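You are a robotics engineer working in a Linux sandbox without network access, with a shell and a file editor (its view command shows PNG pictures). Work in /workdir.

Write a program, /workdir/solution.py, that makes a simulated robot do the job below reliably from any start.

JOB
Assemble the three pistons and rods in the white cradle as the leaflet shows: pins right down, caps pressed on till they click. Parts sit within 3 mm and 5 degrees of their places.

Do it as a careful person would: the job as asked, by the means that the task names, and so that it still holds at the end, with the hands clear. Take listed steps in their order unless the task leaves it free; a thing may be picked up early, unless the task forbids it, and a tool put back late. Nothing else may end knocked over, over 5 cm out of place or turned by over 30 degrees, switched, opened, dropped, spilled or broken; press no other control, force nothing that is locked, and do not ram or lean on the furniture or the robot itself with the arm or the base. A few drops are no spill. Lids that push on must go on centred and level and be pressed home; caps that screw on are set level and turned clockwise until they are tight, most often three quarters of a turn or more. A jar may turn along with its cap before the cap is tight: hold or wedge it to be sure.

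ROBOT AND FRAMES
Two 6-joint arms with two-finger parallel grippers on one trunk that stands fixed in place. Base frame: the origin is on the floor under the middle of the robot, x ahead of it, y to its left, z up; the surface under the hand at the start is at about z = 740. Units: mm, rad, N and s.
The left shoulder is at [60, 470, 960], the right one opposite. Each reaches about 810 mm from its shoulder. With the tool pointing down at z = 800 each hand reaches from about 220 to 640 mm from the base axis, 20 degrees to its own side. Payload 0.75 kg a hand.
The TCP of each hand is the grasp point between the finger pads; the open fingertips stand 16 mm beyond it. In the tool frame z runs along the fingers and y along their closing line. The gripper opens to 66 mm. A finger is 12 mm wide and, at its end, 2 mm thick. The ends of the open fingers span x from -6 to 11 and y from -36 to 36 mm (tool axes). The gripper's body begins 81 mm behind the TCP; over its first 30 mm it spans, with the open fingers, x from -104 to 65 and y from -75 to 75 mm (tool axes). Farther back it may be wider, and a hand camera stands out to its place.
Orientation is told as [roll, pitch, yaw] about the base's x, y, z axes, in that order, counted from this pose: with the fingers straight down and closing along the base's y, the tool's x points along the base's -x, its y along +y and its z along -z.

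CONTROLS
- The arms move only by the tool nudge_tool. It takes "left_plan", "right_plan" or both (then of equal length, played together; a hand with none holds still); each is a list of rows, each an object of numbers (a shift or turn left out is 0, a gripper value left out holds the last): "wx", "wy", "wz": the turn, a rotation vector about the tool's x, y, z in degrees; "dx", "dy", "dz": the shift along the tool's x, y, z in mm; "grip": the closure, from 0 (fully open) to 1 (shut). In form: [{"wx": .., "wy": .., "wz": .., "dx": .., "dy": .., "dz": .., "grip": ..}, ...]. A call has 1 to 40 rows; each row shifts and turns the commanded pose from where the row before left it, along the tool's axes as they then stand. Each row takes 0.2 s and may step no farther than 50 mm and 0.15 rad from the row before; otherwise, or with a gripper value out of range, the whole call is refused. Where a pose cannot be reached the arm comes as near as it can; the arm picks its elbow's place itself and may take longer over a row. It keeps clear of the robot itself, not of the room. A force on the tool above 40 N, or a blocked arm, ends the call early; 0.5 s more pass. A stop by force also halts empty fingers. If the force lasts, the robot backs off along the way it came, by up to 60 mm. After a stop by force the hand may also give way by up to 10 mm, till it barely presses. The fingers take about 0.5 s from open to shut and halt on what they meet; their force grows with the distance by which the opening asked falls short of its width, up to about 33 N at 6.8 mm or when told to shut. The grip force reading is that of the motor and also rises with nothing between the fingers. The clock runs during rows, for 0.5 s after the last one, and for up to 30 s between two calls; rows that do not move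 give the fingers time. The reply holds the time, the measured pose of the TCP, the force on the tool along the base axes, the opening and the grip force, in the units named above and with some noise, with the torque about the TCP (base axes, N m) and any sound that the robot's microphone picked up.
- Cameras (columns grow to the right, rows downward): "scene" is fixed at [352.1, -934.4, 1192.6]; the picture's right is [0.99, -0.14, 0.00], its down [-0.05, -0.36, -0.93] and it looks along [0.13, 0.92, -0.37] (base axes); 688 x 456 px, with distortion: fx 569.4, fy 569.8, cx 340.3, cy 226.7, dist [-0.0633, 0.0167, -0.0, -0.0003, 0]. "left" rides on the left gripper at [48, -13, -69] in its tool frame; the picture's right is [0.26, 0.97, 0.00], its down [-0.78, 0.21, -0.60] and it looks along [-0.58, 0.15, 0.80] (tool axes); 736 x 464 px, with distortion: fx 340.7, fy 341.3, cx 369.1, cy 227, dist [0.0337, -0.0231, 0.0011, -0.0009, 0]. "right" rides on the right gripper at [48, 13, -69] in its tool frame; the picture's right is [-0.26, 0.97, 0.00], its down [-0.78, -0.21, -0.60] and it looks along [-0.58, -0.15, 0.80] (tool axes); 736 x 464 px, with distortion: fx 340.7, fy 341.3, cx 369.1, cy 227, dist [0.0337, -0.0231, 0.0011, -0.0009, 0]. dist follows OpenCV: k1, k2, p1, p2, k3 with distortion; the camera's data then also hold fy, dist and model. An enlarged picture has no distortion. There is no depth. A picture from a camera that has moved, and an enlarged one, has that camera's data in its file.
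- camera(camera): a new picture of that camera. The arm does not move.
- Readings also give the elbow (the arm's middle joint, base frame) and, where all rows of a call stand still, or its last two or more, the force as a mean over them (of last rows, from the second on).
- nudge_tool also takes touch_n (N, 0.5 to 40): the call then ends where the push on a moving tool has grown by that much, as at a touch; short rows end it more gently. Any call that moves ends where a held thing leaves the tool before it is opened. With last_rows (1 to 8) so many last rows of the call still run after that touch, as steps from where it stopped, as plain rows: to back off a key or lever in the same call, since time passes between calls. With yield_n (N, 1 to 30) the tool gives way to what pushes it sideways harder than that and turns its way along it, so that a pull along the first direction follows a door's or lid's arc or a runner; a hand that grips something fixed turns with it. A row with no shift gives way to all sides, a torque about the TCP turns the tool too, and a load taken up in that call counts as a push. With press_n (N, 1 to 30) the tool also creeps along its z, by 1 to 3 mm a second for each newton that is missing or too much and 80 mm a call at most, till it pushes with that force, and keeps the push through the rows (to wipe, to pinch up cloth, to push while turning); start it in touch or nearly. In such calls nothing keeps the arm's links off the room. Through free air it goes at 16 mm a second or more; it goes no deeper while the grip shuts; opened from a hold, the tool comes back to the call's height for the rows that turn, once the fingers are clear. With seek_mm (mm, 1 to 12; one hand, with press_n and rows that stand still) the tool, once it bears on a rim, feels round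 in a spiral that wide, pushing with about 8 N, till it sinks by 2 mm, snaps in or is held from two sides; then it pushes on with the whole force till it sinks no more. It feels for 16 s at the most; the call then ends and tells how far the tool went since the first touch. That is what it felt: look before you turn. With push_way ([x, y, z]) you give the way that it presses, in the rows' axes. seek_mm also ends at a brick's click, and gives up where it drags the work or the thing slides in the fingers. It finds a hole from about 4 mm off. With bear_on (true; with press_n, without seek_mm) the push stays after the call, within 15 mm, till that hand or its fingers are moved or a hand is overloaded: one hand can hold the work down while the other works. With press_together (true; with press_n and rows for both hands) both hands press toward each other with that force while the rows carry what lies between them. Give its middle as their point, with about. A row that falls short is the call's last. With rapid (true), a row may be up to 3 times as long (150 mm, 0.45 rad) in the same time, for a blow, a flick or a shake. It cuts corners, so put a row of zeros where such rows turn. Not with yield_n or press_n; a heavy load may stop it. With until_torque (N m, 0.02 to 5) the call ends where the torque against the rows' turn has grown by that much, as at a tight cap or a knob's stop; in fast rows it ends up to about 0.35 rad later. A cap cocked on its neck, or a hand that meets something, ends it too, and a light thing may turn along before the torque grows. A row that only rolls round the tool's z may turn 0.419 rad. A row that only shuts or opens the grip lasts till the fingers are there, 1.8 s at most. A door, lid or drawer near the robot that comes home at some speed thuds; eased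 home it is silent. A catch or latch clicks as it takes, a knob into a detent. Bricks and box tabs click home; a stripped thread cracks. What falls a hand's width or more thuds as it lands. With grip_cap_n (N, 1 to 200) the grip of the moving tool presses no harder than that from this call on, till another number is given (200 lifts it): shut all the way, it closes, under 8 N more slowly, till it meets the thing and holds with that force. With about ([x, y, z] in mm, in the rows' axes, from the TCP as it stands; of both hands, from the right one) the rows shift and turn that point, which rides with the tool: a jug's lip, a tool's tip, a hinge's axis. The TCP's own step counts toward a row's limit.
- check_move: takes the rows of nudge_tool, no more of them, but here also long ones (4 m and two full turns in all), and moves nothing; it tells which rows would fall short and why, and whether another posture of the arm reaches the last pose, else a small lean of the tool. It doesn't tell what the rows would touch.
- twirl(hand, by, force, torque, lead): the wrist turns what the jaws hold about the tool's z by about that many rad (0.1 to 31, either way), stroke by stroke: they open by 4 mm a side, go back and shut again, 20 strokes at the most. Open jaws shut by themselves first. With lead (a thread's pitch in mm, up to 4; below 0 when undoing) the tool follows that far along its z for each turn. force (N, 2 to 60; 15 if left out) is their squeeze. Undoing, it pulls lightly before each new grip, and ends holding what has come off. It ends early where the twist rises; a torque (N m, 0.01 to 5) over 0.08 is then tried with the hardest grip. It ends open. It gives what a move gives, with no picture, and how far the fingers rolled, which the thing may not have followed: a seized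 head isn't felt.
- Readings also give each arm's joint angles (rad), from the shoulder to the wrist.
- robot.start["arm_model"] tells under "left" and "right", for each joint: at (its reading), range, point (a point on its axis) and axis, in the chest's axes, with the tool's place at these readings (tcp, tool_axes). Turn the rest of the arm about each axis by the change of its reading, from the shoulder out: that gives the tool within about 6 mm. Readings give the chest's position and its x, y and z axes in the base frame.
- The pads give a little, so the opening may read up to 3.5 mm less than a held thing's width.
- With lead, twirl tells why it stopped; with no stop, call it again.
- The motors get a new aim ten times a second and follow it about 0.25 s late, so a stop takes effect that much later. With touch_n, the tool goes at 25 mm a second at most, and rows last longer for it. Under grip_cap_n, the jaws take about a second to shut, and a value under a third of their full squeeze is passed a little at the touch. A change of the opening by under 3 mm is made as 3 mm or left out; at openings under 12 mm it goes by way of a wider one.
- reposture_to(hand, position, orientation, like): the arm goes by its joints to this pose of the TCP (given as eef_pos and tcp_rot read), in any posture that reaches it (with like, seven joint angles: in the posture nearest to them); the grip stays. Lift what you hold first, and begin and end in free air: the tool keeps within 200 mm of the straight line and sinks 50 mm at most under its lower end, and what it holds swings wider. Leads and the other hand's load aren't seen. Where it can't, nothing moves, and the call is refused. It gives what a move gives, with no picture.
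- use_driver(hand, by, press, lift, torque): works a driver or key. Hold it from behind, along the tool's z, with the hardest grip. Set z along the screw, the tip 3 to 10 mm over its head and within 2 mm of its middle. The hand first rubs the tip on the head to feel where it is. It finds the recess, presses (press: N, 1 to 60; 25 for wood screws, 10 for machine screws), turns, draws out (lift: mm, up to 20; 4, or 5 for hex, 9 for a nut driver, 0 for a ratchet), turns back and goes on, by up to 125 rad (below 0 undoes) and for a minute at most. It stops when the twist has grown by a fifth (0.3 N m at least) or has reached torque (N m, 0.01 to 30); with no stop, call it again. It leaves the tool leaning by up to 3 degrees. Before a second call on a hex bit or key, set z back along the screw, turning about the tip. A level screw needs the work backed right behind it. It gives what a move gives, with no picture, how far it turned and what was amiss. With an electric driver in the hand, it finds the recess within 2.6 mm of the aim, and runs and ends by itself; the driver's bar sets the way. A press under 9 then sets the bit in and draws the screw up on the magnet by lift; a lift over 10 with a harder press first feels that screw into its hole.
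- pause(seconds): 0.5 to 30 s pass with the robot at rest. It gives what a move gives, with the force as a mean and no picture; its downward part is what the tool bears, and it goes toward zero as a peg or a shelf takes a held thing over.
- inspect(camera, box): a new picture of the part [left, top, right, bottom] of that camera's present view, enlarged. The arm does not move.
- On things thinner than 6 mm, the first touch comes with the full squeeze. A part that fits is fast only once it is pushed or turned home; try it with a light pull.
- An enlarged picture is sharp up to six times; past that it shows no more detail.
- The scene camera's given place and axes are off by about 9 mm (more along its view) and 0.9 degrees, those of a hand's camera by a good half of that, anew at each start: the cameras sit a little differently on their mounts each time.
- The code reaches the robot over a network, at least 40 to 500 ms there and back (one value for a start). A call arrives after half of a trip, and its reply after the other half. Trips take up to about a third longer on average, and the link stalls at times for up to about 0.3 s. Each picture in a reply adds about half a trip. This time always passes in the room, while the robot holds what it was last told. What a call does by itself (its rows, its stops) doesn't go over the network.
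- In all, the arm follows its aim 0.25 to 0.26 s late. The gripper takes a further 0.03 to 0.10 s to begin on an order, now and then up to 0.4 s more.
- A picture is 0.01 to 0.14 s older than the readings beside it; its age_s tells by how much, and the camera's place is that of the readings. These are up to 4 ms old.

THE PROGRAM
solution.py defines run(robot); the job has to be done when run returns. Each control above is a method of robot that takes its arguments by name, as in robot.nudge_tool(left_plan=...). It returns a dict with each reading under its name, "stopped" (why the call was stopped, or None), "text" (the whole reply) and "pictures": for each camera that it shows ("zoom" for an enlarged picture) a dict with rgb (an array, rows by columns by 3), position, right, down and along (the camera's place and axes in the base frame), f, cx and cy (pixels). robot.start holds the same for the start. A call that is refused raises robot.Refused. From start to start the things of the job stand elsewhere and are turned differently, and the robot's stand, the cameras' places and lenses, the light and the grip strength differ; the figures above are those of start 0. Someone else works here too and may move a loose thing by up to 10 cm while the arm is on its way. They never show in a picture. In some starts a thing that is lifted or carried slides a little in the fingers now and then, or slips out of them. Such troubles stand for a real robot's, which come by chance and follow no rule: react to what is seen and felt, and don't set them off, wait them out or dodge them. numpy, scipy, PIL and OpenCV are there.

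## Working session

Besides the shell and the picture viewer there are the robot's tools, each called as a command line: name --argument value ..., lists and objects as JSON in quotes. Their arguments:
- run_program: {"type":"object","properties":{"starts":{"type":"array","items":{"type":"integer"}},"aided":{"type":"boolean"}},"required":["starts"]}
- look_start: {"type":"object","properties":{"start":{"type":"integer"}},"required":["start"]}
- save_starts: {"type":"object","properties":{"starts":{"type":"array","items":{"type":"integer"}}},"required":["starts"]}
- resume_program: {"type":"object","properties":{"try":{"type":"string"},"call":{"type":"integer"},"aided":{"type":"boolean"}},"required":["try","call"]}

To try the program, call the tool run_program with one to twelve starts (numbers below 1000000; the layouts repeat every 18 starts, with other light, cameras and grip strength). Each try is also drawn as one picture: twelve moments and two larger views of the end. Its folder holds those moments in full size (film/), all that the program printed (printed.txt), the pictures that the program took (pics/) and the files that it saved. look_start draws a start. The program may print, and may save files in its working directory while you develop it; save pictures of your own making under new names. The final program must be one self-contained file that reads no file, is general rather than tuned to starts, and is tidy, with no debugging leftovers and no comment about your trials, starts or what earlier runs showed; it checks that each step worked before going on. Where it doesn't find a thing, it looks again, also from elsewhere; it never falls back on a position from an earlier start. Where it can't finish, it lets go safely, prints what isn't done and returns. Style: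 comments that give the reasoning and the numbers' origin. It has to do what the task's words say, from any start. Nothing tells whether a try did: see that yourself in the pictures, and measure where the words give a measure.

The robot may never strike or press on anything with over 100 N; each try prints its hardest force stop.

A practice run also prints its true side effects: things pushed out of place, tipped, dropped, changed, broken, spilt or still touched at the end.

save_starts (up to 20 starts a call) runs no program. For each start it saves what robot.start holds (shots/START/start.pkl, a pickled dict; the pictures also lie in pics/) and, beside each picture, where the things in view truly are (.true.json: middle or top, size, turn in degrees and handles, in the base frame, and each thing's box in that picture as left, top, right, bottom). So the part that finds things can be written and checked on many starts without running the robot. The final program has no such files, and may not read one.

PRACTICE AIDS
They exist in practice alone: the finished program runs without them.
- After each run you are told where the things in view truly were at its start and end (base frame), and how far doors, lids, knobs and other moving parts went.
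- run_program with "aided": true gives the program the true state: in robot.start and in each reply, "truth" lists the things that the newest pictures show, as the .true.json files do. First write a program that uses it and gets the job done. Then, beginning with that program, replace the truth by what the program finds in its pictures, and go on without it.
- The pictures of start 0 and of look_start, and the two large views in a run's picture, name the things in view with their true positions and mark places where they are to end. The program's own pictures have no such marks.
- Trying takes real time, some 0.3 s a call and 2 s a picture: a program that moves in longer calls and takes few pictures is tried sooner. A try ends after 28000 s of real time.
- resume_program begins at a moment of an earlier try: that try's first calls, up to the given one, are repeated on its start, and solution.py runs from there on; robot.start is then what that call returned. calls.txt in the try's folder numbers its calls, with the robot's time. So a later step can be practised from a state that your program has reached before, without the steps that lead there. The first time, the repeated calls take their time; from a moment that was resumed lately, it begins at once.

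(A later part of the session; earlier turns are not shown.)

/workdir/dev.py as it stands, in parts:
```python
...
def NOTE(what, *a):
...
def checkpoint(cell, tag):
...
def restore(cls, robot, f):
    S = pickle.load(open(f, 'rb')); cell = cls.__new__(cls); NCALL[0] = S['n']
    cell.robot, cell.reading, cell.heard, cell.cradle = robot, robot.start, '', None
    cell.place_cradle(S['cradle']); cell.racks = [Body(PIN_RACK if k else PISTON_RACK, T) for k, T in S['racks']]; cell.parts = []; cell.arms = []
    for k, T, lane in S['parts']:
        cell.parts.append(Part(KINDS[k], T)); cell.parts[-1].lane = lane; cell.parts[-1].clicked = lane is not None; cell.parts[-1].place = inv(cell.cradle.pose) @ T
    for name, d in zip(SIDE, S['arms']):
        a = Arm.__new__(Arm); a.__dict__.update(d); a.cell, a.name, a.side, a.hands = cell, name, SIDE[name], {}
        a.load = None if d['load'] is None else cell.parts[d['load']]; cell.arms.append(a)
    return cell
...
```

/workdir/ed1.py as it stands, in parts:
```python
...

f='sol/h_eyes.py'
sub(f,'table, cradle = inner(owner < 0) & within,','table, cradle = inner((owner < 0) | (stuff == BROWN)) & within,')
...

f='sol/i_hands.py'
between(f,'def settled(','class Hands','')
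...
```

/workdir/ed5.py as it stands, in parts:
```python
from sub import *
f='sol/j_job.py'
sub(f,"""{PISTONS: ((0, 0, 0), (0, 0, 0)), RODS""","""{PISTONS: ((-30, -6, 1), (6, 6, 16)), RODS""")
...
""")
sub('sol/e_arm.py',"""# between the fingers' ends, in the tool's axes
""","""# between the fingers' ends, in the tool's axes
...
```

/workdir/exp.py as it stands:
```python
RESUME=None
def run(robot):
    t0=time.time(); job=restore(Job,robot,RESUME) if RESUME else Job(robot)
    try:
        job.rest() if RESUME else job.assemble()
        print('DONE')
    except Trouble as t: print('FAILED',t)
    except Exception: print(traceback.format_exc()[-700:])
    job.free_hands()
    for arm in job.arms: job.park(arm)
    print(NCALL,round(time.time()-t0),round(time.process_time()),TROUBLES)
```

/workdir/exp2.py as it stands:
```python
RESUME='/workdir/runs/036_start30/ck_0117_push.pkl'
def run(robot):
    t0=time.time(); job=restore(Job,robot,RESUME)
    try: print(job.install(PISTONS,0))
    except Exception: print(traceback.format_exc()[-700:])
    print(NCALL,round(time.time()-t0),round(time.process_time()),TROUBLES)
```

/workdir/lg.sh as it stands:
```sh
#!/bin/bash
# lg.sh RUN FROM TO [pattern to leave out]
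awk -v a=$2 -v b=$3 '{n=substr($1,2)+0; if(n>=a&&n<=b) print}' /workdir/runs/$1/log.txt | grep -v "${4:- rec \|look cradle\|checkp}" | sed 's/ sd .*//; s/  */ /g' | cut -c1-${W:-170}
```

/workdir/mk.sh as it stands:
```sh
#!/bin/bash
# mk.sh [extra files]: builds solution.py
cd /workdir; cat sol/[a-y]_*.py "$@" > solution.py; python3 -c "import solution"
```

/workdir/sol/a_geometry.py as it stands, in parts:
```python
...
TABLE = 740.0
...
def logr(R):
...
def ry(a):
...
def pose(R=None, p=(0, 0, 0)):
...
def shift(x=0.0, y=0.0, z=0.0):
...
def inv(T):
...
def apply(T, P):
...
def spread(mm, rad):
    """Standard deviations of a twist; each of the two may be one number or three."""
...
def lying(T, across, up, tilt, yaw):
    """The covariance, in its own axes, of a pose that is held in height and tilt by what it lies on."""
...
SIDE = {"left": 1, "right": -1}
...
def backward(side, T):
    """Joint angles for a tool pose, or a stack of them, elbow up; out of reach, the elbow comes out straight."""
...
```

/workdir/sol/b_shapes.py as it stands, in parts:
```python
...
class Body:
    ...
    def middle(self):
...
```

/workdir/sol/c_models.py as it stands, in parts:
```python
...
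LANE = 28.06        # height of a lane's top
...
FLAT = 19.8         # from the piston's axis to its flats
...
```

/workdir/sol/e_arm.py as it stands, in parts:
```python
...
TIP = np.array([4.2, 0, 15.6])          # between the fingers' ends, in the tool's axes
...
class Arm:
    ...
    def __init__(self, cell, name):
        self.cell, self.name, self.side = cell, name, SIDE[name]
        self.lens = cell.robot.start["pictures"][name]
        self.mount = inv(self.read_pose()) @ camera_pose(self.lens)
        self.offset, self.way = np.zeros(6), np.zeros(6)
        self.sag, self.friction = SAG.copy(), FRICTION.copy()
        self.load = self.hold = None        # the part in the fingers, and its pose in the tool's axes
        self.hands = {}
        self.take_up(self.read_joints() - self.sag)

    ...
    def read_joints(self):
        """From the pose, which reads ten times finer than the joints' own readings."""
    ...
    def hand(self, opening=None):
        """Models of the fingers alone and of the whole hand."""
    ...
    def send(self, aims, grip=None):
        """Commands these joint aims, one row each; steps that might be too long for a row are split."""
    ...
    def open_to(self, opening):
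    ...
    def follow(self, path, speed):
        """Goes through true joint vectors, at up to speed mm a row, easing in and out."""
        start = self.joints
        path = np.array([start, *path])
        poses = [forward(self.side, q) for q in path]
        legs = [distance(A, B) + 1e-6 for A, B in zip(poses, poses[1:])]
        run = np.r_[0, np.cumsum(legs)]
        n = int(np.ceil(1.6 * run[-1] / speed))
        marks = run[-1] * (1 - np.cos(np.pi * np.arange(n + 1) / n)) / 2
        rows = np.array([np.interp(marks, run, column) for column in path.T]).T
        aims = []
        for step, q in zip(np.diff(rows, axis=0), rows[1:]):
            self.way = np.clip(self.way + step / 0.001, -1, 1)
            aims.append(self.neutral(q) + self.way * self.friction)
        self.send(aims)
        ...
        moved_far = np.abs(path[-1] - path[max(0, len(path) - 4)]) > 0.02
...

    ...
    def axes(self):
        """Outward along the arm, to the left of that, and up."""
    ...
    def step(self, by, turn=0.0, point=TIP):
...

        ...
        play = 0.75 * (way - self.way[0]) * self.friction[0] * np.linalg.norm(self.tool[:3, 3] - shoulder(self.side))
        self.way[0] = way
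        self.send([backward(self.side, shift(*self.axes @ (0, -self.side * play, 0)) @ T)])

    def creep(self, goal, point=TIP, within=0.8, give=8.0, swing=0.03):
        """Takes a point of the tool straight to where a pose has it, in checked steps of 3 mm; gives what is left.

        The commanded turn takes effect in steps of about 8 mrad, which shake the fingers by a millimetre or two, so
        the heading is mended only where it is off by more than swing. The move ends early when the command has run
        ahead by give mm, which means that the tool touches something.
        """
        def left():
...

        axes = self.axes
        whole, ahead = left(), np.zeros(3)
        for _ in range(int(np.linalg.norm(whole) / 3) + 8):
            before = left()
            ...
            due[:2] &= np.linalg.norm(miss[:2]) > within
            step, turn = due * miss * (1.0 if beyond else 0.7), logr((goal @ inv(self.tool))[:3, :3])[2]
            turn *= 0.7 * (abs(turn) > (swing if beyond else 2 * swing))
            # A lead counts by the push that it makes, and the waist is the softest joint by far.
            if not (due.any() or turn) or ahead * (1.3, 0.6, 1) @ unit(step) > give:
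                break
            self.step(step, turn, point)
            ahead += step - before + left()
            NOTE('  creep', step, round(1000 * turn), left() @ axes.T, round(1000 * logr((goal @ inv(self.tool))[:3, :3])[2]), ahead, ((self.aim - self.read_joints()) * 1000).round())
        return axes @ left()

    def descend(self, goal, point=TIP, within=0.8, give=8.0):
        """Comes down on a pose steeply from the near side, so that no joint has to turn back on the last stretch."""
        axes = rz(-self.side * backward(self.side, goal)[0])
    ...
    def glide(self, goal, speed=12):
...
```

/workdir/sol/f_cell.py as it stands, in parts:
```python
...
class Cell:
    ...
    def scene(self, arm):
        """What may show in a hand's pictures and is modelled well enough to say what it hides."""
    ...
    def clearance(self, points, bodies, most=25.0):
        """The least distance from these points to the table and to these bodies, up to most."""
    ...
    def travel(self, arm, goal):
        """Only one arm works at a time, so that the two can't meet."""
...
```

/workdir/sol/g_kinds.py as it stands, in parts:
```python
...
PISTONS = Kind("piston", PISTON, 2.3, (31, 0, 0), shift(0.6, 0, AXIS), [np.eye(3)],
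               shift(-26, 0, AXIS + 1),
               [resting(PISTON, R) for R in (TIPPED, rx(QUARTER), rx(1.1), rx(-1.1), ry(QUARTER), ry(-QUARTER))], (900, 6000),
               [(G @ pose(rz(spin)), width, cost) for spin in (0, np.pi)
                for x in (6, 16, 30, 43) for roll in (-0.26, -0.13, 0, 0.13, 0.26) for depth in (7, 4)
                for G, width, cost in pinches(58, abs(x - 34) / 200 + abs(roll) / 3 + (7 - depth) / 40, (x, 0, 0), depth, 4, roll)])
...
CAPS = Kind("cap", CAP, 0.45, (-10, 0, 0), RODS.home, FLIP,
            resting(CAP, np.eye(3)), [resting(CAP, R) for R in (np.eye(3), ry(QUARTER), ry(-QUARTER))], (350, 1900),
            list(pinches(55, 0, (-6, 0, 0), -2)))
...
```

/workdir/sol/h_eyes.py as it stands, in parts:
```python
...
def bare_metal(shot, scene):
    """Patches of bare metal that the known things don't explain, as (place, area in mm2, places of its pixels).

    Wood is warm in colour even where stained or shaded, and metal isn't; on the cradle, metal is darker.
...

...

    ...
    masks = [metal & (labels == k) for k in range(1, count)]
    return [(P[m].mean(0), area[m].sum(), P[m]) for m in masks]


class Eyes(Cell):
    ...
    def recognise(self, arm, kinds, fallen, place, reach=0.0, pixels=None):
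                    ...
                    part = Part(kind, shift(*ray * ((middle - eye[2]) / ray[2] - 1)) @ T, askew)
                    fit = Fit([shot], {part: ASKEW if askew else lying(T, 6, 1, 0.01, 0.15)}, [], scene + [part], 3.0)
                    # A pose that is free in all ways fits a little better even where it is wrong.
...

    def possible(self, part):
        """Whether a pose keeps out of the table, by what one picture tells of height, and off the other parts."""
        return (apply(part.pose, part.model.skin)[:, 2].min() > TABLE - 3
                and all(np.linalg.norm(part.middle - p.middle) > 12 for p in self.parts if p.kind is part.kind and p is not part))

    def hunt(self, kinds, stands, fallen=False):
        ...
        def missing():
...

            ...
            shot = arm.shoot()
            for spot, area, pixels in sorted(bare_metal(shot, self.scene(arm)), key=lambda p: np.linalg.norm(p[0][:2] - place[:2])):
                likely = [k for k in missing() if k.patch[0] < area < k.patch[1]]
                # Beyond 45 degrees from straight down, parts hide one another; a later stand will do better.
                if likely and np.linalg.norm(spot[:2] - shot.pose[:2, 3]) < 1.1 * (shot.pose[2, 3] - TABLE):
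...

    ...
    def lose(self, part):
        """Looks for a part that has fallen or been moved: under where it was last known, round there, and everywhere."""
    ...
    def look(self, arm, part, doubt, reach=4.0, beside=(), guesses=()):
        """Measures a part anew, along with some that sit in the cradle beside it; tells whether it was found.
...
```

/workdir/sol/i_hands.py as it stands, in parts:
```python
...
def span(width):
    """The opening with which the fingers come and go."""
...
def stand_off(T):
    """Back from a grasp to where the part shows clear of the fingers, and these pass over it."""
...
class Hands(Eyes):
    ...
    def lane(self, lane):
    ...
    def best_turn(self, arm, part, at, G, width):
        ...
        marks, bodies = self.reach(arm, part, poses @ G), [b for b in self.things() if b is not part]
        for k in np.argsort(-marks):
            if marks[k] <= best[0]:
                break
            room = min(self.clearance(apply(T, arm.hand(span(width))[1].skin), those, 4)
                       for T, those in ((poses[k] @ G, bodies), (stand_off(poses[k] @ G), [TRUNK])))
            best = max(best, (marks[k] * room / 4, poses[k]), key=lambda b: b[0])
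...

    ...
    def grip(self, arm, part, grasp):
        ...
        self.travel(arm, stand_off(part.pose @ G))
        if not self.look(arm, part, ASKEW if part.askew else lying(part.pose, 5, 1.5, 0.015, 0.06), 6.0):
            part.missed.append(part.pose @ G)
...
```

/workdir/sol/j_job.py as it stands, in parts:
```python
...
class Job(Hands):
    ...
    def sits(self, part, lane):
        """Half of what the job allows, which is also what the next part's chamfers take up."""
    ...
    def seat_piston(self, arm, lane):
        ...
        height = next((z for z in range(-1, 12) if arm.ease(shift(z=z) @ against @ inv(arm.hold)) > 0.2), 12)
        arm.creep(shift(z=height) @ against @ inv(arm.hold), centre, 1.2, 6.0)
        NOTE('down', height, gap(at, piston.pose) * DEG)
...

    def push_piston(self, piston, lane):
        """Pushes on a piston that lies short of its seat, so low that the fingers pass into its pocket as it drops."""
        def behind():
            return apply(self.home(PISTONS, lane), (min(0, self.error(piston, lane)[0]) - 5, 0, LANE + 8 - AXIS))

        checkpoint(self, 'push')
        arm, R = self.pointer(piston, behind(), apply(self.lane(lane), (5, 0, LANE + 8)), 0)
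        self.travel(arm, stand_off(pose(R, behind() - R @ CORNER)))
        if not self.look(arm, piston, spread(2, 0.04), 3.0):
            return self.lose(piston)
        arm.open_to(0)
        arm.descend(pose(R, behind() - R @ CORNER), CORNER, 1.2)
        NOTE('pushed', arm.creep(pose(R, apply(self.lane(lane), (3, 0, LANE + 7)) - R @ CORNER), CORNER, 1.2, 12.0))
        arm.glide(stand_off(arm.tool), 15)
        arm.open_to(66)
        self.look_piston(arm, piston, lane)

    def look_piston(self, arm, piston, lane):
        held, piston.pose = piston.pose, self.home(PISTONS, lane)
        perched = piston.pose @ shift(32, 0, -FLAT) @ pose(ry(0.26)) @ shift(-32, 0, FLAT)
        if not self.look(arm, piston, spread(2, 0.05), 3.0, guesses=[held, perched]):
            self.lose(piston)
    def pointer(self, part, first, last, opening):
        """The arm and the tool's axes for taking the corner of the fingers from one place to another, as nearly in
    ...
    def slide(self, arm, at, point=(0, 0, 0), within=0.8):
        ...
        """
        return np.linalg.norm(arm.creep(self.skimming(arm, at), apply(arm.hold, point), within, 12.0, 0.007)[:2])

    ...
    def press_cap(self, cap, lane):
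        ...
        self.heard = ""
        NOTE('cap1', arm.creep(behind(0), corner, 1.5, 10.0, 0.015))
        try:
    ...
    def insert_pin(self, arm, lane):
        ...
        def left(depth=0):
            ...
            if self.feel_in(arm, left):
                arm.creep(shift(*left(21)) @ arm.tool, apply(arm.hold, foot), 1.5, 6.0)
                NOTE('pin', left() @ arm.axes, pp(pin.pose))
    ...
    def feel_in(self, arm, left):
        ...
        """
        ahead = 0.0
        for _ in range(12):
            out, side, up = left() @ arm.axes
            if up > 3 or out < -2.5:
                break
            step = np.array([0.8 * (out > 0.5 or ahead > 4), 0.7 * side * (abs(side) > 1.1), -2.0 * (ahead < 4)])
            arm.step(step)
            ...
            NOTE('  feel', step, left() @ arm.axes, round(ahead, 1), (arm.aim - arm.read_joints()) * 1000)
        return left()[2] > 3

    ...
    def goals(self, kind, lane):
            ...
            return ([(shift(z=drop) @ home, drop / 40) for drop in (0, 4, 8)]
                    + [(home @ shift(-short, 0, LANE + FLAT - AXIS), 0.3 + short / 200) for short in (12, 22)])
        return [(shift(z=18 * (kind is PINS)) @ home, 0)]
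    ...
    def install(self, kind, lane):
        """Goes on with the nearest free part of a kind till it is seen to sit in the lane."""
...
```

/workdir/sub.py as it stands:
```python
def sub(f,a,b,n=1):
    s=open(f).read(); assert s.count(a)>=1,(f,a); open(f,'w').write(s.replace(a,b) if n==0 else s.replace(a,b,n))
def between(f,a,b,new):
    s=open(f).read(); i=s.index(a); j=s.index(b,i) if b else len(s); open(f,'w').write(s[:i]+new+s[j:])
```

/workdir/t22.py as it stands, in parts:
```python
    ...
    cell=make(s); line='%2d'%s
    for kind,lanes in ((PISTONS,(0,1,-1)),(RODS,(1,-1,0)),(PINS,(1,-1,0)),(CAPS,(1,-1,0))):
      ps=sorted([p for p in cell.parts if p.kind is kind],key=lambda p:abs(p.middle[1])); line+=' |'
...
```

View /tmp/m.png

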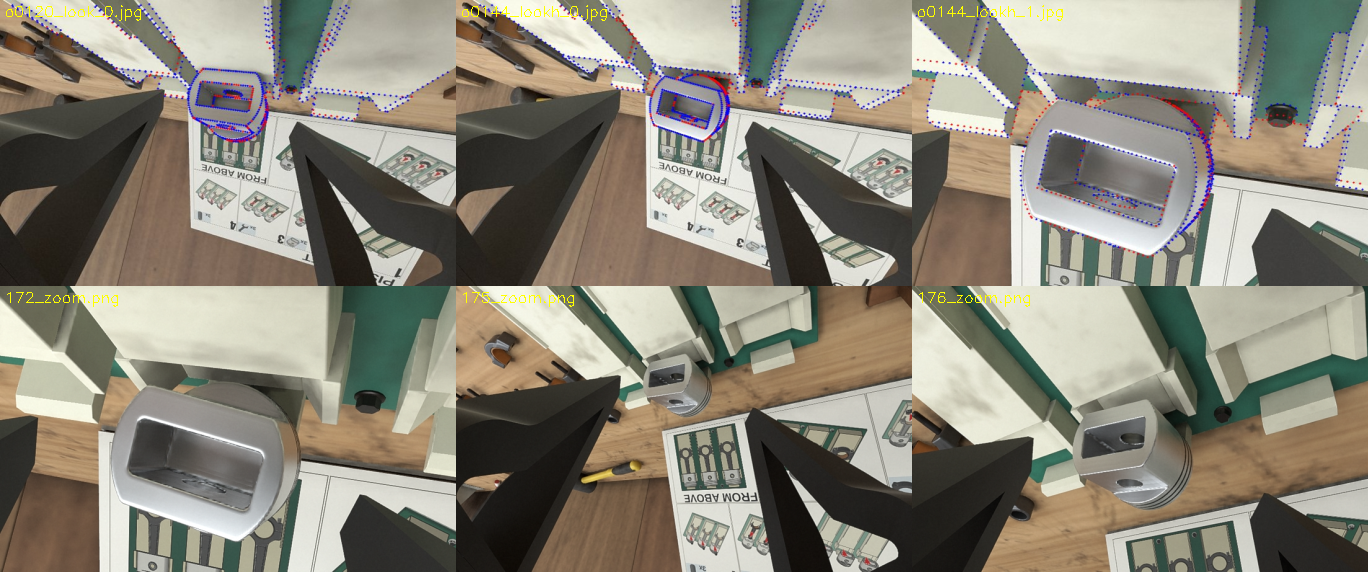

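```bash
cd /workdir && cat > ed6.py <<'EOF'
from sub import *
f='sol/e_arm.py'
sub(f,"""        the heading is mended only where it is off by more than swing. The move ends early when the command has run
        ahead by give mm, which means that the tool touches something.
""","""        the heading is mended only where it is off by more than swing. Where the command has run ahead by give mm,
        the tool touches something, and goes no farther that way; give may have a number for each of the axes.
""")
sub(f,"""        axes = self.axes
        whole, ahead = left(), np.zeros(3)
""","""        axes = self.axes
        whole = left()
""")
between(f,"            step, turn = due * miss * (1.0","        return axes @ left()","""            # A lead counts by the push that it makes, and the waist is the softest joint by far.
            due &= self.ahead * (1.2, 0.6, 1) * np.sign(miss) < give
            turn = logr((goal @ inv(self.tool))[:3, :3])[2]
            turn *= 0.7 * (abs(turn) > (swing if beyond else 2 * swing))
            if not (due.any() or turn and not beyond):
                break
            step = due * miss * (1.0 if beyond else 0.7)
            self.step(step, turn, point)
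            NOTE('  creep', step, round(1000 * turn), left() @ axes.T, round(1000 * logr((goal @ inv(self.tool))[:3, :3])[2]), self.ahead, ((self.aim - self.read_joints()) * 1000).round())
""")
sub(f,"""        self.way[0] = way
        self.send([backward(self.side, shift(*self.axes @ (0, -self.side * play, 0)) @ T)])
""","""        self.way[0], before = way, apply(self.tool, point)
        self.send([backward(self.side, shift(*self.axes @ (0, -self.side * play, 0)) @ T)])
        self.ahead = self.ahead + by - (apply(self.tool, point) - before) @ self.axes
""")
sub(f,"""        self.offset, self.way = np.zeros(6), np.zeros(6)
""","""        self.offset, self.way = np.zeros(6), np.zeros(6)    # way: in which each joint went last
        self.ahead = np.zeros(3)                            # by how much the tool has fallen short of its last steps
""")
sub(f,"""        aims = []
        for step, q""","""        aims, self.ahead = [], np.zeros(3)
        for step, q""")
sub('dev.py',"a.cell, a.name, a.side, a.hands = cell, name, SIDE[name], {}","a.cell, a.name, a.side, a.hands, a.ahead = cell, name, SIDE[name], {}, np.zeros(3)")
f='sol/j_job.py'
sub(f,"within, 12.0, 0.007)","within, (12, 12, 4), 0.007)")
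sub(f,"corner, 1.5, 10.0, 0.015)","corner, 1.5, (8, 12, 3), 0.015)")
sub(f,"""        ahead = 0.0
        for _ in range(12):""","""        for _ in range(12):""")
between(f,"            step = np.array([0.8 * (out","        return left()[2] > 3","""            bearing = arm.ahead[2] < free - 4
            step = np.array([0.8 * (out > 0.5 or bearing), 0.7 * side * (abs(side) > 1.1), -2.0 * (not bearing)])
            arm.step(step)
            NOTE('  feel', step, left() @ arm.axes, arm.ahead, (arm.aim - arm.read_joints()) * 1000)
""")
sub(f,"""        for _ in range(12):
            out, side""","""        free = arm.ahead[2]
        for _ in range(12):
            out, side""")
sub(f,"arm.creep(shift(*left(21)) @ arm.tool, apply(arm.hold, foot), 1.5, 6.0)","arm.creep(shift(*left(21)) @ arm.tool, apply(arm.hold, foot), 1.5, 9.0)")
sub(f,"centre, 1.2, 6.0)","centre, 1.2, 8.0)")
between(f,"    def push_piston(","    def look_piston(",'''    def push_piston(self, piston, lane):
        """Mends a piston whose skirt has stayed on the lane, or in the air. A level push would tip it on to its crown,
        so the fingers' ends bear aslant on the pocket's lower edge."""
        def edge():
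            return apply(piston.pose, (0, 0, -9.55))

        checkpoint(self, 'push')
        arm, R = self.pointer(piston, edge(), apply(self.lane(lane), (3, 0, LANE + 6)), 0)
        self.travel(arm, stand_off(pose(R, edge() - R @ TIP)))
        if not self.look(arm, piston, spread(2, 0.04), 3.0):
            return self.lose(piston)
        arm.open_to(0)
        arm.descend(pose(R, edge() - R @ TIP), within=1.2, give=4.0)
        end = apply(self.lane(lane), (2, 0, LANE + 5))
        arm.creep(shift(z=end[2] - apply(arm.tool, TIP)[2]) @ arm.tool, within=1.2, give=4.0)
        NOTE('pushed', arm.creep(pose(R, end - R @ TIP), within=1.2, give=(10, 12, 4)))
        arm.glide(stand_off(shift(-8) @ arm.tool), 15)
        arm.open_to(66)
        self.look_piston(arm, piston, lane)

''')
sub(f,"""        perched = piston.pose @ shift(32, 0, -FLAT) @ pose(ry(0.26)) @ shift(-32, 0, FLAT)
        if not self.look(arm, piston, spread(2, 0.05), 3.0, guesses=[held, perched]):""","""        perched = [piston.pose @ shift(32, 0, up - FLAT) @ pose(ry(tilt)) @ shift(-33, 0, FLAT)
                   for tilt in (0, 0.15, 0.3) for up in (2, 9)]
        if not self.look(arm, piston, spread(2, 0.05), 3.0, guesses=[held, *perched]):""")
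sub('exp2.py',"print(job.install(PISTONS,0))","""
        p=min(job.parts,key=lambda p:abs(p.middle[1]))
        for i in range(3):
            if job.sits(p,0): break
            job.push_piston(p,0)""")
EOF
python3 ed6.py && ./mk.sh dev.py exp2.py
```

```text
(no output)
```

resume_program --try "036_start30" --call 117

```text
start 30: the program ran to its end; ended at 201 s after 26 calls; force stops 0; side effects: none; picture: runs/038_start30/film.png
truly, at the start (base frame, mm): piston middle [585.0, 408.0, 779.0], turned -85.0 degrees; connecting rod middle [662.0, -161.0, 748.0], turned -82.0 degrees; gudgeon pin middle [457.0, 334.0, 763.0], turned -85.0 degrees; piston middle [592.0, 318.0, 779.0], turned -85.0 degrees; connecting rod middle [684.0, -266.0, 748.0], turned -108.0 degrees; gudgeon pin middle [461.0, 287.0, 763.0], turned -85.0 degrees; piston middle [600.0, 228.0, 779.0], turned -85.0 degrees; connecting rod middle [645.0, -391.0, 748.0], turned -105.0 degrees; gudgeon pin middle [465.0, 239.0, 763.0], turned -85.0 degrees; big-end cap middle [553.0, -199.0, 748.0], turned -68.0 degrees; big-end cap middle [474.0, -304.0, 748.0], turned -76.0 degrees; big-end cap middle [523.0, -299.0, 748.0], turned -91.0 degrees
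truly, at the end (base frame, mm): connecting rod middle [662.0, -161.0, 748.0], turned -82.0 degrees; gudgeon pin middle [457.0, 334.0, 763.0], turned -85.0 degrees; connecting rod middle [684.0, -266.0, 748.0], turned -108.0 degrees; gudgeon pin middle [461.0, 287.0, 763.0], turned -85.0 degrees; piston middle [638.0, 20.0, 779.0], turned -86.0 degrees; connecting rod middle [645.0, -391.0, 748.0], turned -105.0 degrees; big-end cap middle [553.0, -199.0, 748.0], turned -68.0 degrees; big-end cap middle [474.0, -304.0, 748.0], turned -76.0 degrees; big-end cap middle [523.0, -299.0, 748.0], turned -91.0 degrees; leaflet middle [866.0, 125.0, 873.0], turned -84.0 degrees
[143] 29 1 []
```

```bash
cd /workdir && W=140 ./lg.sh $(ls runs | tail -1) 117 317 " rec \|look cradle\|checkp" | head -70
```

```text
[117] sits piston 0 [-18.77 -2.09 10.09 0.5 1.74 0.99]
[117] pointer 0.30595609878627283 left [0. 0. 0.] [ -0. -48.7 -18.5]
[120] look piston share 0.74 shown 1983 [598.3 10.5 791.3] [0.7 2.1 6. ] moved [ 0.13 -0.21 1.04 -0.1 0.53 0.59]
[123] creep [ 1.99 0.88 -2.06] 0 [ 3.79 -0.51 -2.58] 0 [-0.38 0.94 0.88] [ -4. -16. -10. -19. -0. 12.]
[124] creep [ 2. 1.99 -1.58] 0 [ 1.91 0.39 -2.12] 4 [-0.33 2.19 -0.24] [ -5. -11. -15. -20. 3. 14.]
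[125] creep [ 0.71 1.17 -1.48] 0 [ 0.65 1.55 -1.67] 4 [-1.32 3.22 -1.27] [ -7. -13. -9. -22. -0. 14.]
[126] creep [-0. 1.07 -1.17] 0 [ 0.42 1.54 -1.68] 5 [-1.47 4.13 -2.45] [ -9. -10. -11. -19. 0. 11.]
[127] creep [-0. 0.95 -1.17] 0 [-0.3 1.65 -1.41] 6 [-2.05 4.63 -3.35] [-10. -11. -7. -23. -3. 17.]
[128] creep [-0. 0.64 -0. ] 0 [-0.41 1.66 -1.51] 6 [-2.12 5.2 -3.46] [-11. -11. -6. -23. -4. 17.]
[129] creep [-0. 0.59 -1.06] 0 [-1.33 1.05 -1.44] 6 [-2.32 4.69 -4.44] [-10. -9. -7. -22. -2. 15.]
[130] creep [ 1.36 2.44 -0. ] 0 [17.19 4.73 -6.28] 6 [-2.05 5.89 -3.1 ] [-12. -11. -10. -15. -1. 7.]
[131] creep [ 1.18 2.82 -0. ] 0 [14.14 2.65 -5.38] 6 [-1.48 5.07 -2.19] [-10. -10. -13. -15. 0. 8.]
[132] creep [ 2.22 2.06 -0. ] 0 [10.54 2.56 -5.34] 7 [-1.71 4.49 -2.16] [ -9. -10. -15. -16. 3. 8.]
[133] creep [ 1.29 2.05 -2.04] 0 [ 7.94 3.12 -5.14] 8 [-2.64 5.08 -3.99] [-10. -9. -10. -18. 0. 12.]
[134] creep [ 0. 2.42 -2.67] 0 [ 6.58 3.25 -3.6 ] 9 [-3.68 6.62 -5.12] [-13. -11. -3. -22. -4. 17.]
[135] creep [-0. 2.95 -0. ] 0 [ 5.18 1.34 -1.44] 9 [-3.31 7.23 -2.97] [-13. -15. -2. -24. -4. 17.]
[136] creep [ 1.46 2.64 -0. ] 0 [ 3.44 0.98 -1.53] 10 [-2.84 8.38 -3.05] [-15. -11. -9. -19. -2. 11.]
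[137] creep [ 1.25 2.45 -0. ] 0 [ 1.78 1.03 -1.5 ] 11 [-2.79 9.7 -3.02] [-17. -11. -11. -16. -2. 7.]
[138] creep [ 0. 1.4 -1.05] 0 [ 1.06 0.86 -1.56] 13 [-3.18 10.47 -4.13] [-18. -9. -10. -21. -3. 12.]
[139] creep [ 0. 0.95 -0. ] 0 [ 0.74 0.85 -1.56] 12 [-3.4 11.19 -4.13] [-19. -10. -10. -15. -3. 5.]
[139] pushed [ 0.74 0.85 -1.56]
[143] look piston share 0.80 shown 1835 [614.7 12.8 780. ] [0.1 0.1 3.5] moved [-0.67 -0.15 0.07 0.05 0.17 -0.76]
[143] sits piston 0 [-0.67 -0.15 0.07 0.05 0.17 -0.76]
```

```bash
cd /workdir
grep -h "mount" runs/035_start20/log.txt; SHOW=mount python3 recal.py 035_start20; grep -c "left the tool" runs/03[0-5]*/log.txt | grep -v ":0"; cat recal.py
```

```text
mount 0.8659611992945327 [ 41.98  -6.8  -61.95]
mount 0.6340694006309149 [ 50.76  13.13 -69.63]
035_start20 [604.29 -39.85 739.69]
  left 10 off [-2. -1.  7. 20. 14. 12.] mount [ 41.7  -7.  -61.8] rms [0.36 0.31 0.33 0.09 0.09 0.05]
[[-0.11  0.26 -0.13 -0.03  0.01  0.07]
 [ 0.2   0.52 -0.23  0.09 -0.04  0.03]
 [ 0.11  0.1   0.41  0.   -0.07 -0.07]
 [-0.32 -0.19 -0.44 -0.08  0.19  0.01]
 [ 0.51 -0.09  0.26  0.07 -0.09  0.  ]
 [ 0.35 -0.38  0.05 -0.1  -0.06 -0.03]
 [ 0.16  0.55 -0.37  0.1  -0.07 -0.01]
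 [ 0.15  0.24 -0.09  0.09  0.02  0.02]
 [-0.79  0.26  0.53  0.14  0.16 -0.08]
 [-0.24  0.11  0.36  0.09 -0.04  0.05]]
  right 10 off [ 13.   0.   7. -46.  19.  31.] mount [ 50.5  13.1 -69.5] rms [0.45 0.44 0.28 0.08 0.08 0.08]
[[-0.22  0.29 -0.09  0.1   0.03 -0.09]
 [-0.6  -0.9  -0.24 -0.1   0.04 -0.16]
 [ 0.15  0.13  0.06  0.01 -0.05  0.04]
 [ 0.01  0.1  -0.02  0.03  0.06  0.1 ]
 [ 0.37 -0.06  0.01 -0.02  0.19  0.  ]
 [ 0.18 -0.09  0.2  -0.12 -0.02  0.07]
 [ 0.33 -0.88 -0.13 -0.13 -0.14 -0.04]
 [-0.02 -0.08 -0.1  -0.06 -0.   -0.  ]
 [ 0.18  0.36 -0.7   0.07 -0.02  0.08]
 [ 1.12 -0.36 -0.4  -0.01 -0.04 -0.05]]
runs/034_start11/log.txt:2
runs/035_start11/log.txt:2
runs/035_start25/log.txt:2
runs/035_start33/log.txt:2
runs/035_start35/log.txt:2
from lab2 import *
class FakeArm(Arm):
    def __init__(s,cell,name,run):
        s.cell,s.name,s.side=cell,name,SIDE[name]; s.offset=np.zeros(6); s.hands={}; s.load=None
        st=pickle.load(open('shots/0/start.pkl','rb'))
        T=pose(Rotation.from_euler('xyz',st[name+'_tcp_rot']).as_matrix()@DOWN,st[name+'_eef_pos'])
        s.mount=s.mount0=inv(T)@camera_pose(st['pictures'][name])
    opening=66
    def read_pose(s): return s.T
    def shoot(s,*a):
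        c=loadpic(s.cell.pics.pop(0)); s.T=campose(c)@inv(s.mount0)
        sh=Shot(s.tool@s.mount,[View(c)],(s.hand()[0],inv(s.mount))); s.cell.shots.append(sh); return sh
class FakeCell(Eyes):
    def __init__(s,run):
        s.cradle=s.leaflet=None; s.racks=[]; s.parts=[]; s.shots=[]
        s.pics=sorted(glob.glob(run+'/pics/*_zoom.png'),key=lambda f:int(f.split('/')[-1].split('_')[0])); s.arms=[FakeArm(s,n,run) for n in SIDE]
    def travel(s,*a): pass
    def face(s,*a): pass
def report(cell,sights,full=False):
    for arm in cell.arms:
        E=np.array([gap(cell.cradle.pose@s[2]@inv(arm.mount),forward(arm.side,s[1]+arm.offset))*DEG for s in sights if s[0] is arm])
        print(' ',arm.name,len(E),'off',(arm.offset*1000).round(),'mount',arm.mount[:3,3].round(1),'rms',np.sqrt((E**2).mean(0)))
        if full: print(E)
if __name__=='__main__':
  for run in sys.argv[1:]:
    cell=FakeCell('runs/'+run); sights=cell.calibrate(); print(run,cell.cradle.pose[:3,3]); report(cell,sights,len(sys.argv)==2)
    pickle.dump(([(s[0].side,)+s[1:] for s in sights],[(a.offset,a.mount) for a in cell.arms],cell.cradle.pose),open('runs/'+run+'/sights.pkl','wb'))
```

```bash
cd /workdir && python3 - <<'EOF'
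import pickle,glob
for f in sorted(glob.glob('shots/*/start.pkl'))[:22]:
    s=pickle.load(open(f,'rb'))
    print(f.split('/')[1],[ (k,v) for k,v in s.items() if 'chest' in k], s['pictures']['right']['f'])
EOF
for r in 035_start21 035_start22 035_start23 035_start27 035_start33 035_start11; do echo $r; grep -A3 "plan rod\|plan cap" runs/$r/log.txt | grep "look rod\|look cap" | sed 's/  */ /g' | awk '$9<-150 || $10<-150' | cut -c1-125; done
```

```text
0 [('chest position', [-0.2, 0.0, 959.9]), ('chest axes', [[1.0, 0.0001, 0.0], [-0.0001, 1.0, 0.0], [0.0, 0.0, 1.0]])] 340.7
1 [('chest position', [-0.0, -0.1, 959.9]), ('chest axes', [[1.0, 0.0, 0.0], [0.0, 1.0, 0.0], [0.0, 0.0, 1.0]])] 340.7
10 [('chest position', [-0.1, 0.0, 959.9]), ('chest axes', [[1.0, 0.0, 0.0], [0.0, 1.0, 0.0], [0.0, 0.0, 1.0]])] 340.7
11 [('chest position', [0.2, 0.0, 959.9]), ('chest axes', [[1.0, 0.0, 0.0], [0.0, 1.0, 0.0], [0.0, 0.0, 1.0]])] 340.7
12 [('chest position', [0.2, 0.2, 960.0]), ('chest axes', [[1.0, -0.0005, 0.0], [0.0005, 1.0, 0.0], [0.0, 0.0, 1.0]])] 340.7
13 [('chest position', [-0.0, 0.1, 959.9]), ('chest axes', [[1.0, 0.0, 0.0], [0.0, 1.0, 0.0], [0.0, 0.0, 1.0]])] 340.7
14 [('chest position', [-0.1, 0.1, 959.9]), ('chest axes', [[1.0, -0.0004, 0.0], [0.0004, 1.0, 0.0], [0.0, 0.0, 1.0]])] 340.7
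15 [('chest position', [0.0, 0.0, 959.9]), ('chest axes', [[1.0, 0.0, 0.0], [0.0, 1.0, 0.0], [0.0, 0.0, 1.0]])] 340.7
16 [('chest position', [-0.1, -0.1, 959.9]), ('chest axes', [[1.0, 0.0, 0.0], [0.0, 1.0, 0.0], [0.0, 0.0, 1.0]])] 340.7
17 [('chest position', [0.0, -0.3, 960.1]), ('chest axes', [[1.0, 0.0, 0.0], [0.0, 1.0, 0.0], [0.0, 0.0, 1.0]])] 340.7
2 [('chest position', [0.1, 0.0, 959.9]), ('chest axes', [[1.0, 0.0, 0.0], [0.0, 1.0, 0.0], [0.0, 0.0, 1.0]])] 340.7
3 [('chest position', [0.3, 0.0, 960.0]), ('chest axes', [[1.0, 0.0, 0.0], [0.0, 1.0, 0.0], [0.0, 0.0, 1.0]])] 340.7
4 [('chest position', [-0.1, -0.2, 960.0]), ('chest axes', [[1.0, 0.0, 0.0], [0.0, 1.0, 0.0], [0.0, 0.0, 1.0]])] 340.7
5 [('chest position', [-0.1, 0.1, 960.1]), ('chest axes', [[1.0, 0.0, 0.0], [0.0, 1.0, 0.0], [0.0, 0.0, 1.0]])] 340.7
6 [('chest position', [-0.1, -0.1, 959.9]), ('chest axes', [[1.0, 0.0, 0.0], [0.0, 1.0, 0.0], [0.0, 0.0, 1.0]])] 340.7
7 [('chest position', [-0.1, 0.0, 959.8]), ('chest axes', [[1.0, 0.0, 0.0], [0.0, 1.0, 0.0], [0.0, 0.0, 1.0]])] 340.7
8 [('chest position', [0.1, -0.0, 959.9]), ('chest axes', [[1.0, 0.0, 0.0], [0.0, 1.0, 0.0], [0.0, 0.0, 1.0]])] 340.7
9 [('chest position', [0.1, 0.1, 959.9]), ('chest axes', [[1.0, 0.0003, 0.0], [-0.0003, 1.0, 0.0], [0.0, 0.0, 1.0]])] 340.7
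035_start21
[213] look rod share 0.80 shown 569 [ 575.8 -230.7 746.9] [ 0.1 0.5 -1.9] moved [-0.03 0.58 -0.93 0.03 0.25 -0.05] sd [0.33 0
[271] look rod share 0.69 shown 547 [ 627.4 -321.2 746.7] [0. 0.4 5. ] moved [ 0.44 0.83 -1.3 0.03 0.31 0.09] sd [0.44 0.14 0
[307] look rod share 0.62 shown 494 [ 618.3 -448.4 747.1] [0. 0.4 6.6] moved [-0.4 0.16 -0.89 -0. 0.28 -0.17] sd [0.74 0.3 0.
[307] look rod share 0.80 shown 501 [ 620.2 -448.9 744.9] [ 0.1 -0.1 7. ] moved [ 1.39 -0.56 -3.11 0.05 -0.24 0.21] sd [0.43 
[307] look rod share 0.79 shown 505 [ 620.5 -448.9 744.6] [-0.8 -0.2 6.9] moved [ 1.65 -0.59 -3.37 -0.8 -0.32 0.15] sd [0.47 
[558] look cap share 0.64 shown 730 [ 483.8 -220.1 747.4] [-180. -0.2 -7.4] moved [ 0.63 0.09 -0.18 -0.05 -0.08 0.16] sd [0.6
[655] look cap share 0.78 shown 360 [ 420.7 -303.1 746.7] [ 0. 0.2 -3.9] moved [-0.34 0.22 -1.14 0.02 0.14 -0.1 ] sd [0.16 0.
[762] look cap share 0.83 shown 356 [ 539.3 -324.5 746.2] [ 0.4 -0.1 22.3] moved [ 0.13 -0.24 -1.91 0.18 -0.1 0.67] sd [0.27 
035_start22
[202] look rod share 0.74 shown 500 [ 639.8 -227.9 747.2] [0. 0.3 6.9] moved [-0.59 -0.19 -0.87 -0. 0.02 -0.21] sd [0.57 0.23
[271] look rod share 0.81 shown 568 [ 586.4 -313.1 746.8] [0.1 0.1 0.7] moved [-0.19 -0.18 -1.26 0.09 0. 0.2 ] sd [0.36 0.15 
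[305] look rod share 0.75 shown 560 [ 618.2 -444.3 747. ] [0. 0.4 1.6] moved [-0.09 -0.81 -1.16 0.04 0.29 0.22] sd [0.53 0.18
[543] look cap share 0.84 shown 325 [ 410.3 -170. 748. ] [179.7 0.1 -17.1] moved [ 0.21 0.01 0.16 -0.12 -0.07 -0.16] sd [0.13
[694] look cap share 0.84 shown 360 [ 524.2 -308.4 747. ] [ 0.1 -0. 39.2] moved [-0.37 0.9 -1.12 0.02 -0.05 0.44] sd [0.21 0.
035_start23
[245] look rod share 0.79 shown 581 [ 541.4 -255.6 748.1] [-0.1 -0. 6.8] moved [ 0.17 0.3 -0.16 -0.06 -0.03 -0.11] sd [0.18 0
[331] look rod share 0.88 shown 579 [ 587.3 -340.3 747.7] [-0. 0. 5.3] moved [-0.17 0.18 -0.35 -0.08 -0.08 -0.3 ] sd [0.27 0.
[365] look rod share 0.85 shown 483 [ 608.7 -439.1 747.6] [-0.1 -0. 9. ] moved [-0.37 0.18 -0.39 -0.1 -0.08 -0.09] sd [0.43 0
[666] look cap share 0.79 shown 354 [ 395.2 -333. 747.8] [ 0.2 -0.1 17.3] moved [-0.41 1.11 -0.01 -0.02 -0.07 0.29] sd [0.16 
[805] look cap share 0.82 shown 363 [ 526.8 -365.6 747.7] [-0. 0. 0.4] moved [-0.68 0.41 -0.52 0.01 -0. -1.75] sd [0.22 0.13 
035_start27
[212] look rod share 0.59 shown 561 [ 612. -201.7 747. ] [-0. 0.1 20.4] moved [ 0.13 0.84 -1.01 -0.02 0.07 -0.31] sd [0.7 0.2
[212] look rod share 0.75 shown 567 [ 613.8 -201.5 744.7] [-0.1 -0. 20.7] moved [ 1.87 0.33 -3.3 -0.07 -0.09 -0.1 ] sd [0.42 
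[212] look rod share 0.76 shown 568 [ 613.9 -201.5 744.6] [-0.9 -0.1 20.6] moved [ 2. 0.29 -3.44 -0.91 -0.16 -0.14] sd [0.43 
[283] look rod share 0.64 shown 564 [ 602.4 -295.2 747.5] [0. 0.5 8.1] moved [ 0.22 0.41 -0.69 0.02 0.38 0.01] sd [0.57 0.14 
[283] look rod share 0.78 shown 569 [ 603.9 -294.9 744.7] [-0.3 0. 7.8] moved [ 1.78 0.49 -3.48 -0.34 -0.08 -0.3 ] sd [0.39 0
[283] look rod share 0.70 shown 570 [ 604.3 -295. 744.3] [-3.6 -0.2 7.7] moved [ 2.14 0.31 -3.87 -3.64 -0.26 -0.42] sd [0.46 
[319] look rod share 0.67 shown 490 [ 565.5 -425. 747.1] [0.1 0.3 4.4] moved [-0.23 -0.14 -1.07 -0.03 0.18 -0.77] sd [0.72 0.
[664] look cap share 0.75 shown 344 [ 420.4 -198.4 746.8] [ -0.1 -0. -20.5] moved [-0.79 0.31 -1.26 0.05 -0.07 0.54] sd [0.44
[742] look cap share 0.74 shown 355 [ 550.7 -231.8 746.3] [ 0. -0. 4.8] moved [ 0.09 0.45 -1.6 0.05 0. 0.16] sd [0.33 0.15 0.
[785] look cap share 0.66 shown 348 [ 471.3 -379.1 746.7] [ 0. -0.1 -26.8] moved [-0.52 -0.11 -1.21 0.03 -0.1 0.63] sd [0.53 
[785] look cap share 0.65 shown 345 [ 471.6 -379.2 745.6] [ 0.6 2.9 -26.6] moved [-0.15 -0.05 -2.37 0.58 2.88 0.82] sd [0.56 
[785] look cap share 0.61 shown 344 [ 471.7 -379.5 745. ] [ -0.2 3.6 -27.5] moved [ 0.05 -0.23 -2.94 -0.12 3.64 -0.08] sd [0.
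[795] look cap share 0.01 shown 358 [ 471.2 -379. 746.7] [-180. -0.1 -26.8] moved [-0.13 -0.02 -0.01 0. 0. 0.05] sd [0.92 0.7
[795] look cap share 0.07 shown 330 [ 473.9 -385.3 750.1] [-179.8 -23. -27.2] moved [ 5.13 4.29 -3.38 0.12 22.92 0.38] sd [0.
[795] look cap share 0.04 shown 353 [ 473.5 -384.8 748.6] [-179.2 -11.8 -27.3] moved [ 4.6 4.09 -1.89 0.74 11.64 0.42] sd [0.
[800] look cap share 0.68 shown 364 [ 460.3 -468.3 747.3] [-180. 0. -22.4] moved [ 0.91 0.01 0.6 -0.07 -0.02 -0.51] sd [0.15 
035_start33
[216] look rod share 0.06 shown 611 [ 564. -219.8 747.9] [-0. 0.2 -5.5] moved [ 0.31 1.79 0.02 -0.03 -0.01 0.61] sd [2.69 1.1
[216] look rod share 0.09 shown 749 [ 576.6 -226.5 739.9] [ 0.2 -23.1 -5.8] moved [ 13.58 -3.51 -7.92 0.3 -23.31 0.38] sd [0.
[216] look rod share 0.07 shown 729 [ 574.4 -225.9 750. ] [ -0. -11.9 -6.4] moved [ 11.32 -3.11 2.14 -0.04 -12.09 -0.22] sd [
[221] look rod share 0.71 shown 613 [ 625.2 -241.1 747.7] [ 0. -0.1 -4.9] moved [ 0.33 -0.12 -0.3 0.03 -0.27 -0.11] sd [0.39 
[287] look rod share 0.80 shown 626 [ 547.3 -315.1 747.8] [ 0. -0.1 3.4] moved [ 0.26 0.23 -0.15 -0.04 -0.25 -0.15] sd [0.28 
[323] look rod share 0.86 shown 593 [ 584.2 -396.8 747.4] [ 0.2 -0. 1. ] moved [ 1.25 0.59 -0.78 0.02 -0.1 -0.25] sd [0.33 0.
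[629] look cap share 0.72 shown 363 [ 429.7 -222.9 747.8] [179.7 0.2 -10.3] moved [ 1.36 0.56 0.16 -0.16 -0.17 -0.4 ] sd [0.1
[712] look cap share 0.77 shown 358 [ 507.6 -242.4 747.3] [0.1 0.1 0.5] moved [-0.47 0.15 -1.01 0.05 0.11 -0.69] sd [0.22 0.1
[761] look cap share 0.74 shown 356 [ 444.1 -343.8 747.7] [-179.9 0.2 -3.4] moved [ 1.82 0.15 0.23 0. -0.2 -0.43] sd [0.09 0.
035_start11
[252] look rod share 0.73 shown 695 [ 631.9 -251. 746.9] [ 0.1 0.1 10.3] moved [ 2.2 -1.27 -1.05 0.13 -0.11 0.12] sd [0.4 0.1
[312] look rod share 0.78 shown 683 [ 551.7 -347.5 746.7] [0.2 0. 3.2] moved [ 0.56 -1.81 -1.31 0.16 -0.16 -0.36] sd [0.34 0.
[346] look rod share 0.78 shown 656 [ 540.1 -431.3 746.6] [ 0.2 -0.1 2.9] moved [ 1.11 -2.05 -1.41 0.08 -0.19 -0.35] sd [0.36
[661] look cap share 0.73 shown 357 [ 425.5 -238.5 746.6] [ 0.1 -0.1 12.8] moved [ 0.71 -0.41 -1.53 0.1 -0.06 1.45] sd [0.31 
[742] look cap share 0.75 shown 358 [ 432.3 -353.7 746.6] [ 0.2 0. 23.6] moved [-0.44 -2.37 -1.62 0.16 0.02 0.17] sd [0.24 0.
[908] look cap share 0.68 shown 356 [ 481.5 -456.2 747. ] [179.9 -0. 18.7] moved [-0.65 0.39 1.23 -0.19 -0.05 0.75] sd [0.17 
```

```bash
cd /workdir && cat > ed7.py <<'EOF'
from sub import *
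f='sol/h_eyes.py'
sub(f,"""as (place, area in mm2, places of its pixels).
""","""as (place, area in mm2, places of its pixels,
    whether it shows whole).
""")
sub(f,"""    return [(P[m].mean(0), area[m].sum(), P[m]) for m in masks]""","""    free = cv2.erode((owner < len(scene)).astype(np.uint8), np.ones((7, 7)), borderValue=0) > 0
    return [(P[m].mean(0), area[m].sum(), P[m], free[m].all()) for m in masks]""")
sub(f,"""            for spot, area, pixels in sorted(bare_metal(shot, self.scene(arm)), key=lambda p: np.linalg.norm(p[0][:2] - place[:2])):
                likely = [k for k in missing() if k.patch[0] < area < k.patch[1]]
""","""            patches = bare_metal(shot, self.scene(arm))
            for spot, area, pixels, whole in sorted(patches, key=lambda p: np.linalg.norm(p[0][:2] - place[:2])):
                # With its shank behind a finger, a rod's big end looks like a cap.
                likely = [k for k in missing() if k.patch[0] < area < k.patch[1] and (whole or k is not CAPS)]
""")
sub(f,"lying(T, 6, 1, 0.01, 0.15)","lying(T, 6, 4, 0.015, 0.15)")
sub(f,"TABLE - 3\n","TABLE - 10\n")
f='sol/i_hands.py'
sub(f,"lying(part.pose, 5, 1.5, 0.015, 0.06)","lying(part.pose, 5, 3, 0.015, 0.06)")
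sub(f,"""        for k in np.argsort(-marks):
            if marks[k] <= best[0]:
                break
            room = min(self.clearance(apply(T, arm.hand(span(width))[1].skin), those, 4)
""","""        # Where a part seems to lie below the table, the arm's reckoning is off by that much, and so is the table.
        up = shift(z=max(0, TABLE - apply(at, part.model.skin)[:, 2].min()))
        for k in np.argsort(-marks):
            if marks[k] <= best[0]:
                break
            room = min(self.clearance(apply(up @ T, arm.hand(span(width))[1].skin), those, 4)
""")
sub('sol/j_job.py',"0.3 + short / 200) for short in (12, 22)]","0.1 + short / 150) for short in (12, 20, 28)]")
EOF
python3 ed7.py && ./mk.sh dev.py exp.py && sed -i 's/((PISTONS,(0,1,-1)),(RODS,(1,-1,0)),(PINS,(1,-1,0)),(CAPS,(1,-1,0)))/((PISTONS,(0,1,-1)),(RODS,(1,-1,0)),(PINS,(1,-1,0)),(CAPS,(1,-1,0)))[:int(os.environ.get("K",4))]/' t22.py && K=1 python3 t22.py; grep -B3 "left the tool" runs/034_start11/log.txt runs/035_start{11,25,33}/log.txt | grep -v TROUBLE | cut -c1-170
```

```text
 0 | L52/44,s L94/28, L57/16,R85/56,
 1 | L51/36,R77/52,s L60/36,s L64/28,R104/40,
 2 | L51/36,R76/41,s L61/36,s L66/28,R104/40,
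 3 | L49/28,R74/48,s L81/32, L66/24,R104/40,
 4 | L43/36,R65/48,s L73/40, L64/20,R96/40,
 5 | L51/32,R76/41,s L70/36, L66/24,R104/40,
 6 | L41/24,L62/41,s L89/28, L61/20,R92/52,
 7 | L46/24,R70/52,s L87/28, L67/20,R103/40,
 8 | L47/36,R70/41,s L63/32,s L65/28,R104/40,
 9 | L47/44,s L94/28, L64/16,R96/40,
10 | L41/24,L62/41,s L89/28, L61/20,R92/52,
11 | L50/36,R75/52,s L56/44,s L64/24,R104/40,
12 | L43/44,s L88/28, L61/16,R92/60,
13 | L47/28,R70/41,s L65/32,s L67/24,R104/40,
14 | L46/28,R69/48,s L77/36, L66/24,R103/40,
15 | L50/28,R75/52,s L81/32, L66/20,R104/40,
16 | L47/28,R70/41,s L64/40, L67/24,R104/40,
17 | L53/32,R80/48,s L66/40, L66/28,R105/36,
runs/034_start11/log.txt-[419]   creep [ 0.6  -0.47 -1.53] [ 0.15 -0.58 -0.19] 0.2
runs/034_start11/log.txt-[419] at grasp [ 0.2  -0.57 -0.19] [ 0.04  0.6  -0.22  0.19  0.21  0.43]
runs/034_start11/log.txt-[420] shut 18.7 [-1.08  0.37 -0.05  0.12 -0.08  0.23]
runs/034_start11/log.txt:[421] TEXT ['stopped in row 8 (right hand): the held thing left the tool; the commanded pose is now the measured one']
--
runs/035_start11/log.txt-[417] shut 13.7 [ 0.27 -0.32  1.37  0.19  0.61  0.41]
runs/035_start11/log.txt-[419] look pin share 0.76 shown 124 [491.9 191.6 794.5] [ 0.3  1.2 44. ] moved [-0.39 -0.39 -0.77 -0.41  0.15 -0.93] sd [0.6  0.14 0.18 0.78 2.21
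runs/035_start11/log.txt-[419] hold [-5.7  0.1 21.8] [ 179.2   60.1 -179.8]
runs/035_start11/log.txt:[420] TEXT ['stopped in row 15 (left hand): the held thing left the tool; the commanded pose is now the measured one']
--
runs/035_start25/log.txt-[402] look cradle share 0.81 shown 1038 [603.5  -9.8 742.6] [-0.6 -0.   3.5] moved  sd 
runs/035_start25/log.txt-[402] look rod share 0.68 shown 329 [ 528.4 -112.3  794.4] [178.9   3.5   6.7] moved [-0.16  1.09  0.65  1.82 -5.2  -0.72] sd [0.47 0.42 1.29 1.6
runs/035_start25/log.txt-[402] hold [ 32.8  -0.3 -16.4] [-2.  20.2  0.1]
runs/035_start25/log.txt:[403] TEXT ['stopped in row 5 (right hand): the held thing left the tool; the commanded pose is now the measured one']
--
runs/035_start33/log.txt-[818] look cradle share 0.70 shown 2426 [600.9 -15.6 740.5] [-0.1  0.1  3.2] moved  sd 
runs/035_start33/log.txt-[818] look cap share 0.53 shown 626 [517.  -23.6 801.8] [-169.2    4.7   -0.8] moved [ 1.26 -0.55  5.21 11.86 -3.76  6.92] sd [0.48 0.21 0.93 1.1
runs/035_start33/log.txt-[818] hold [-20.2   0.9 -17.3] [ 2.1 31.2 -3.3]
runs/035_start33/log.txt:[819] TEXT ['stopped in row 5 (right hand): the held thing left the tool; the commanded pose is now the measured one']
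```

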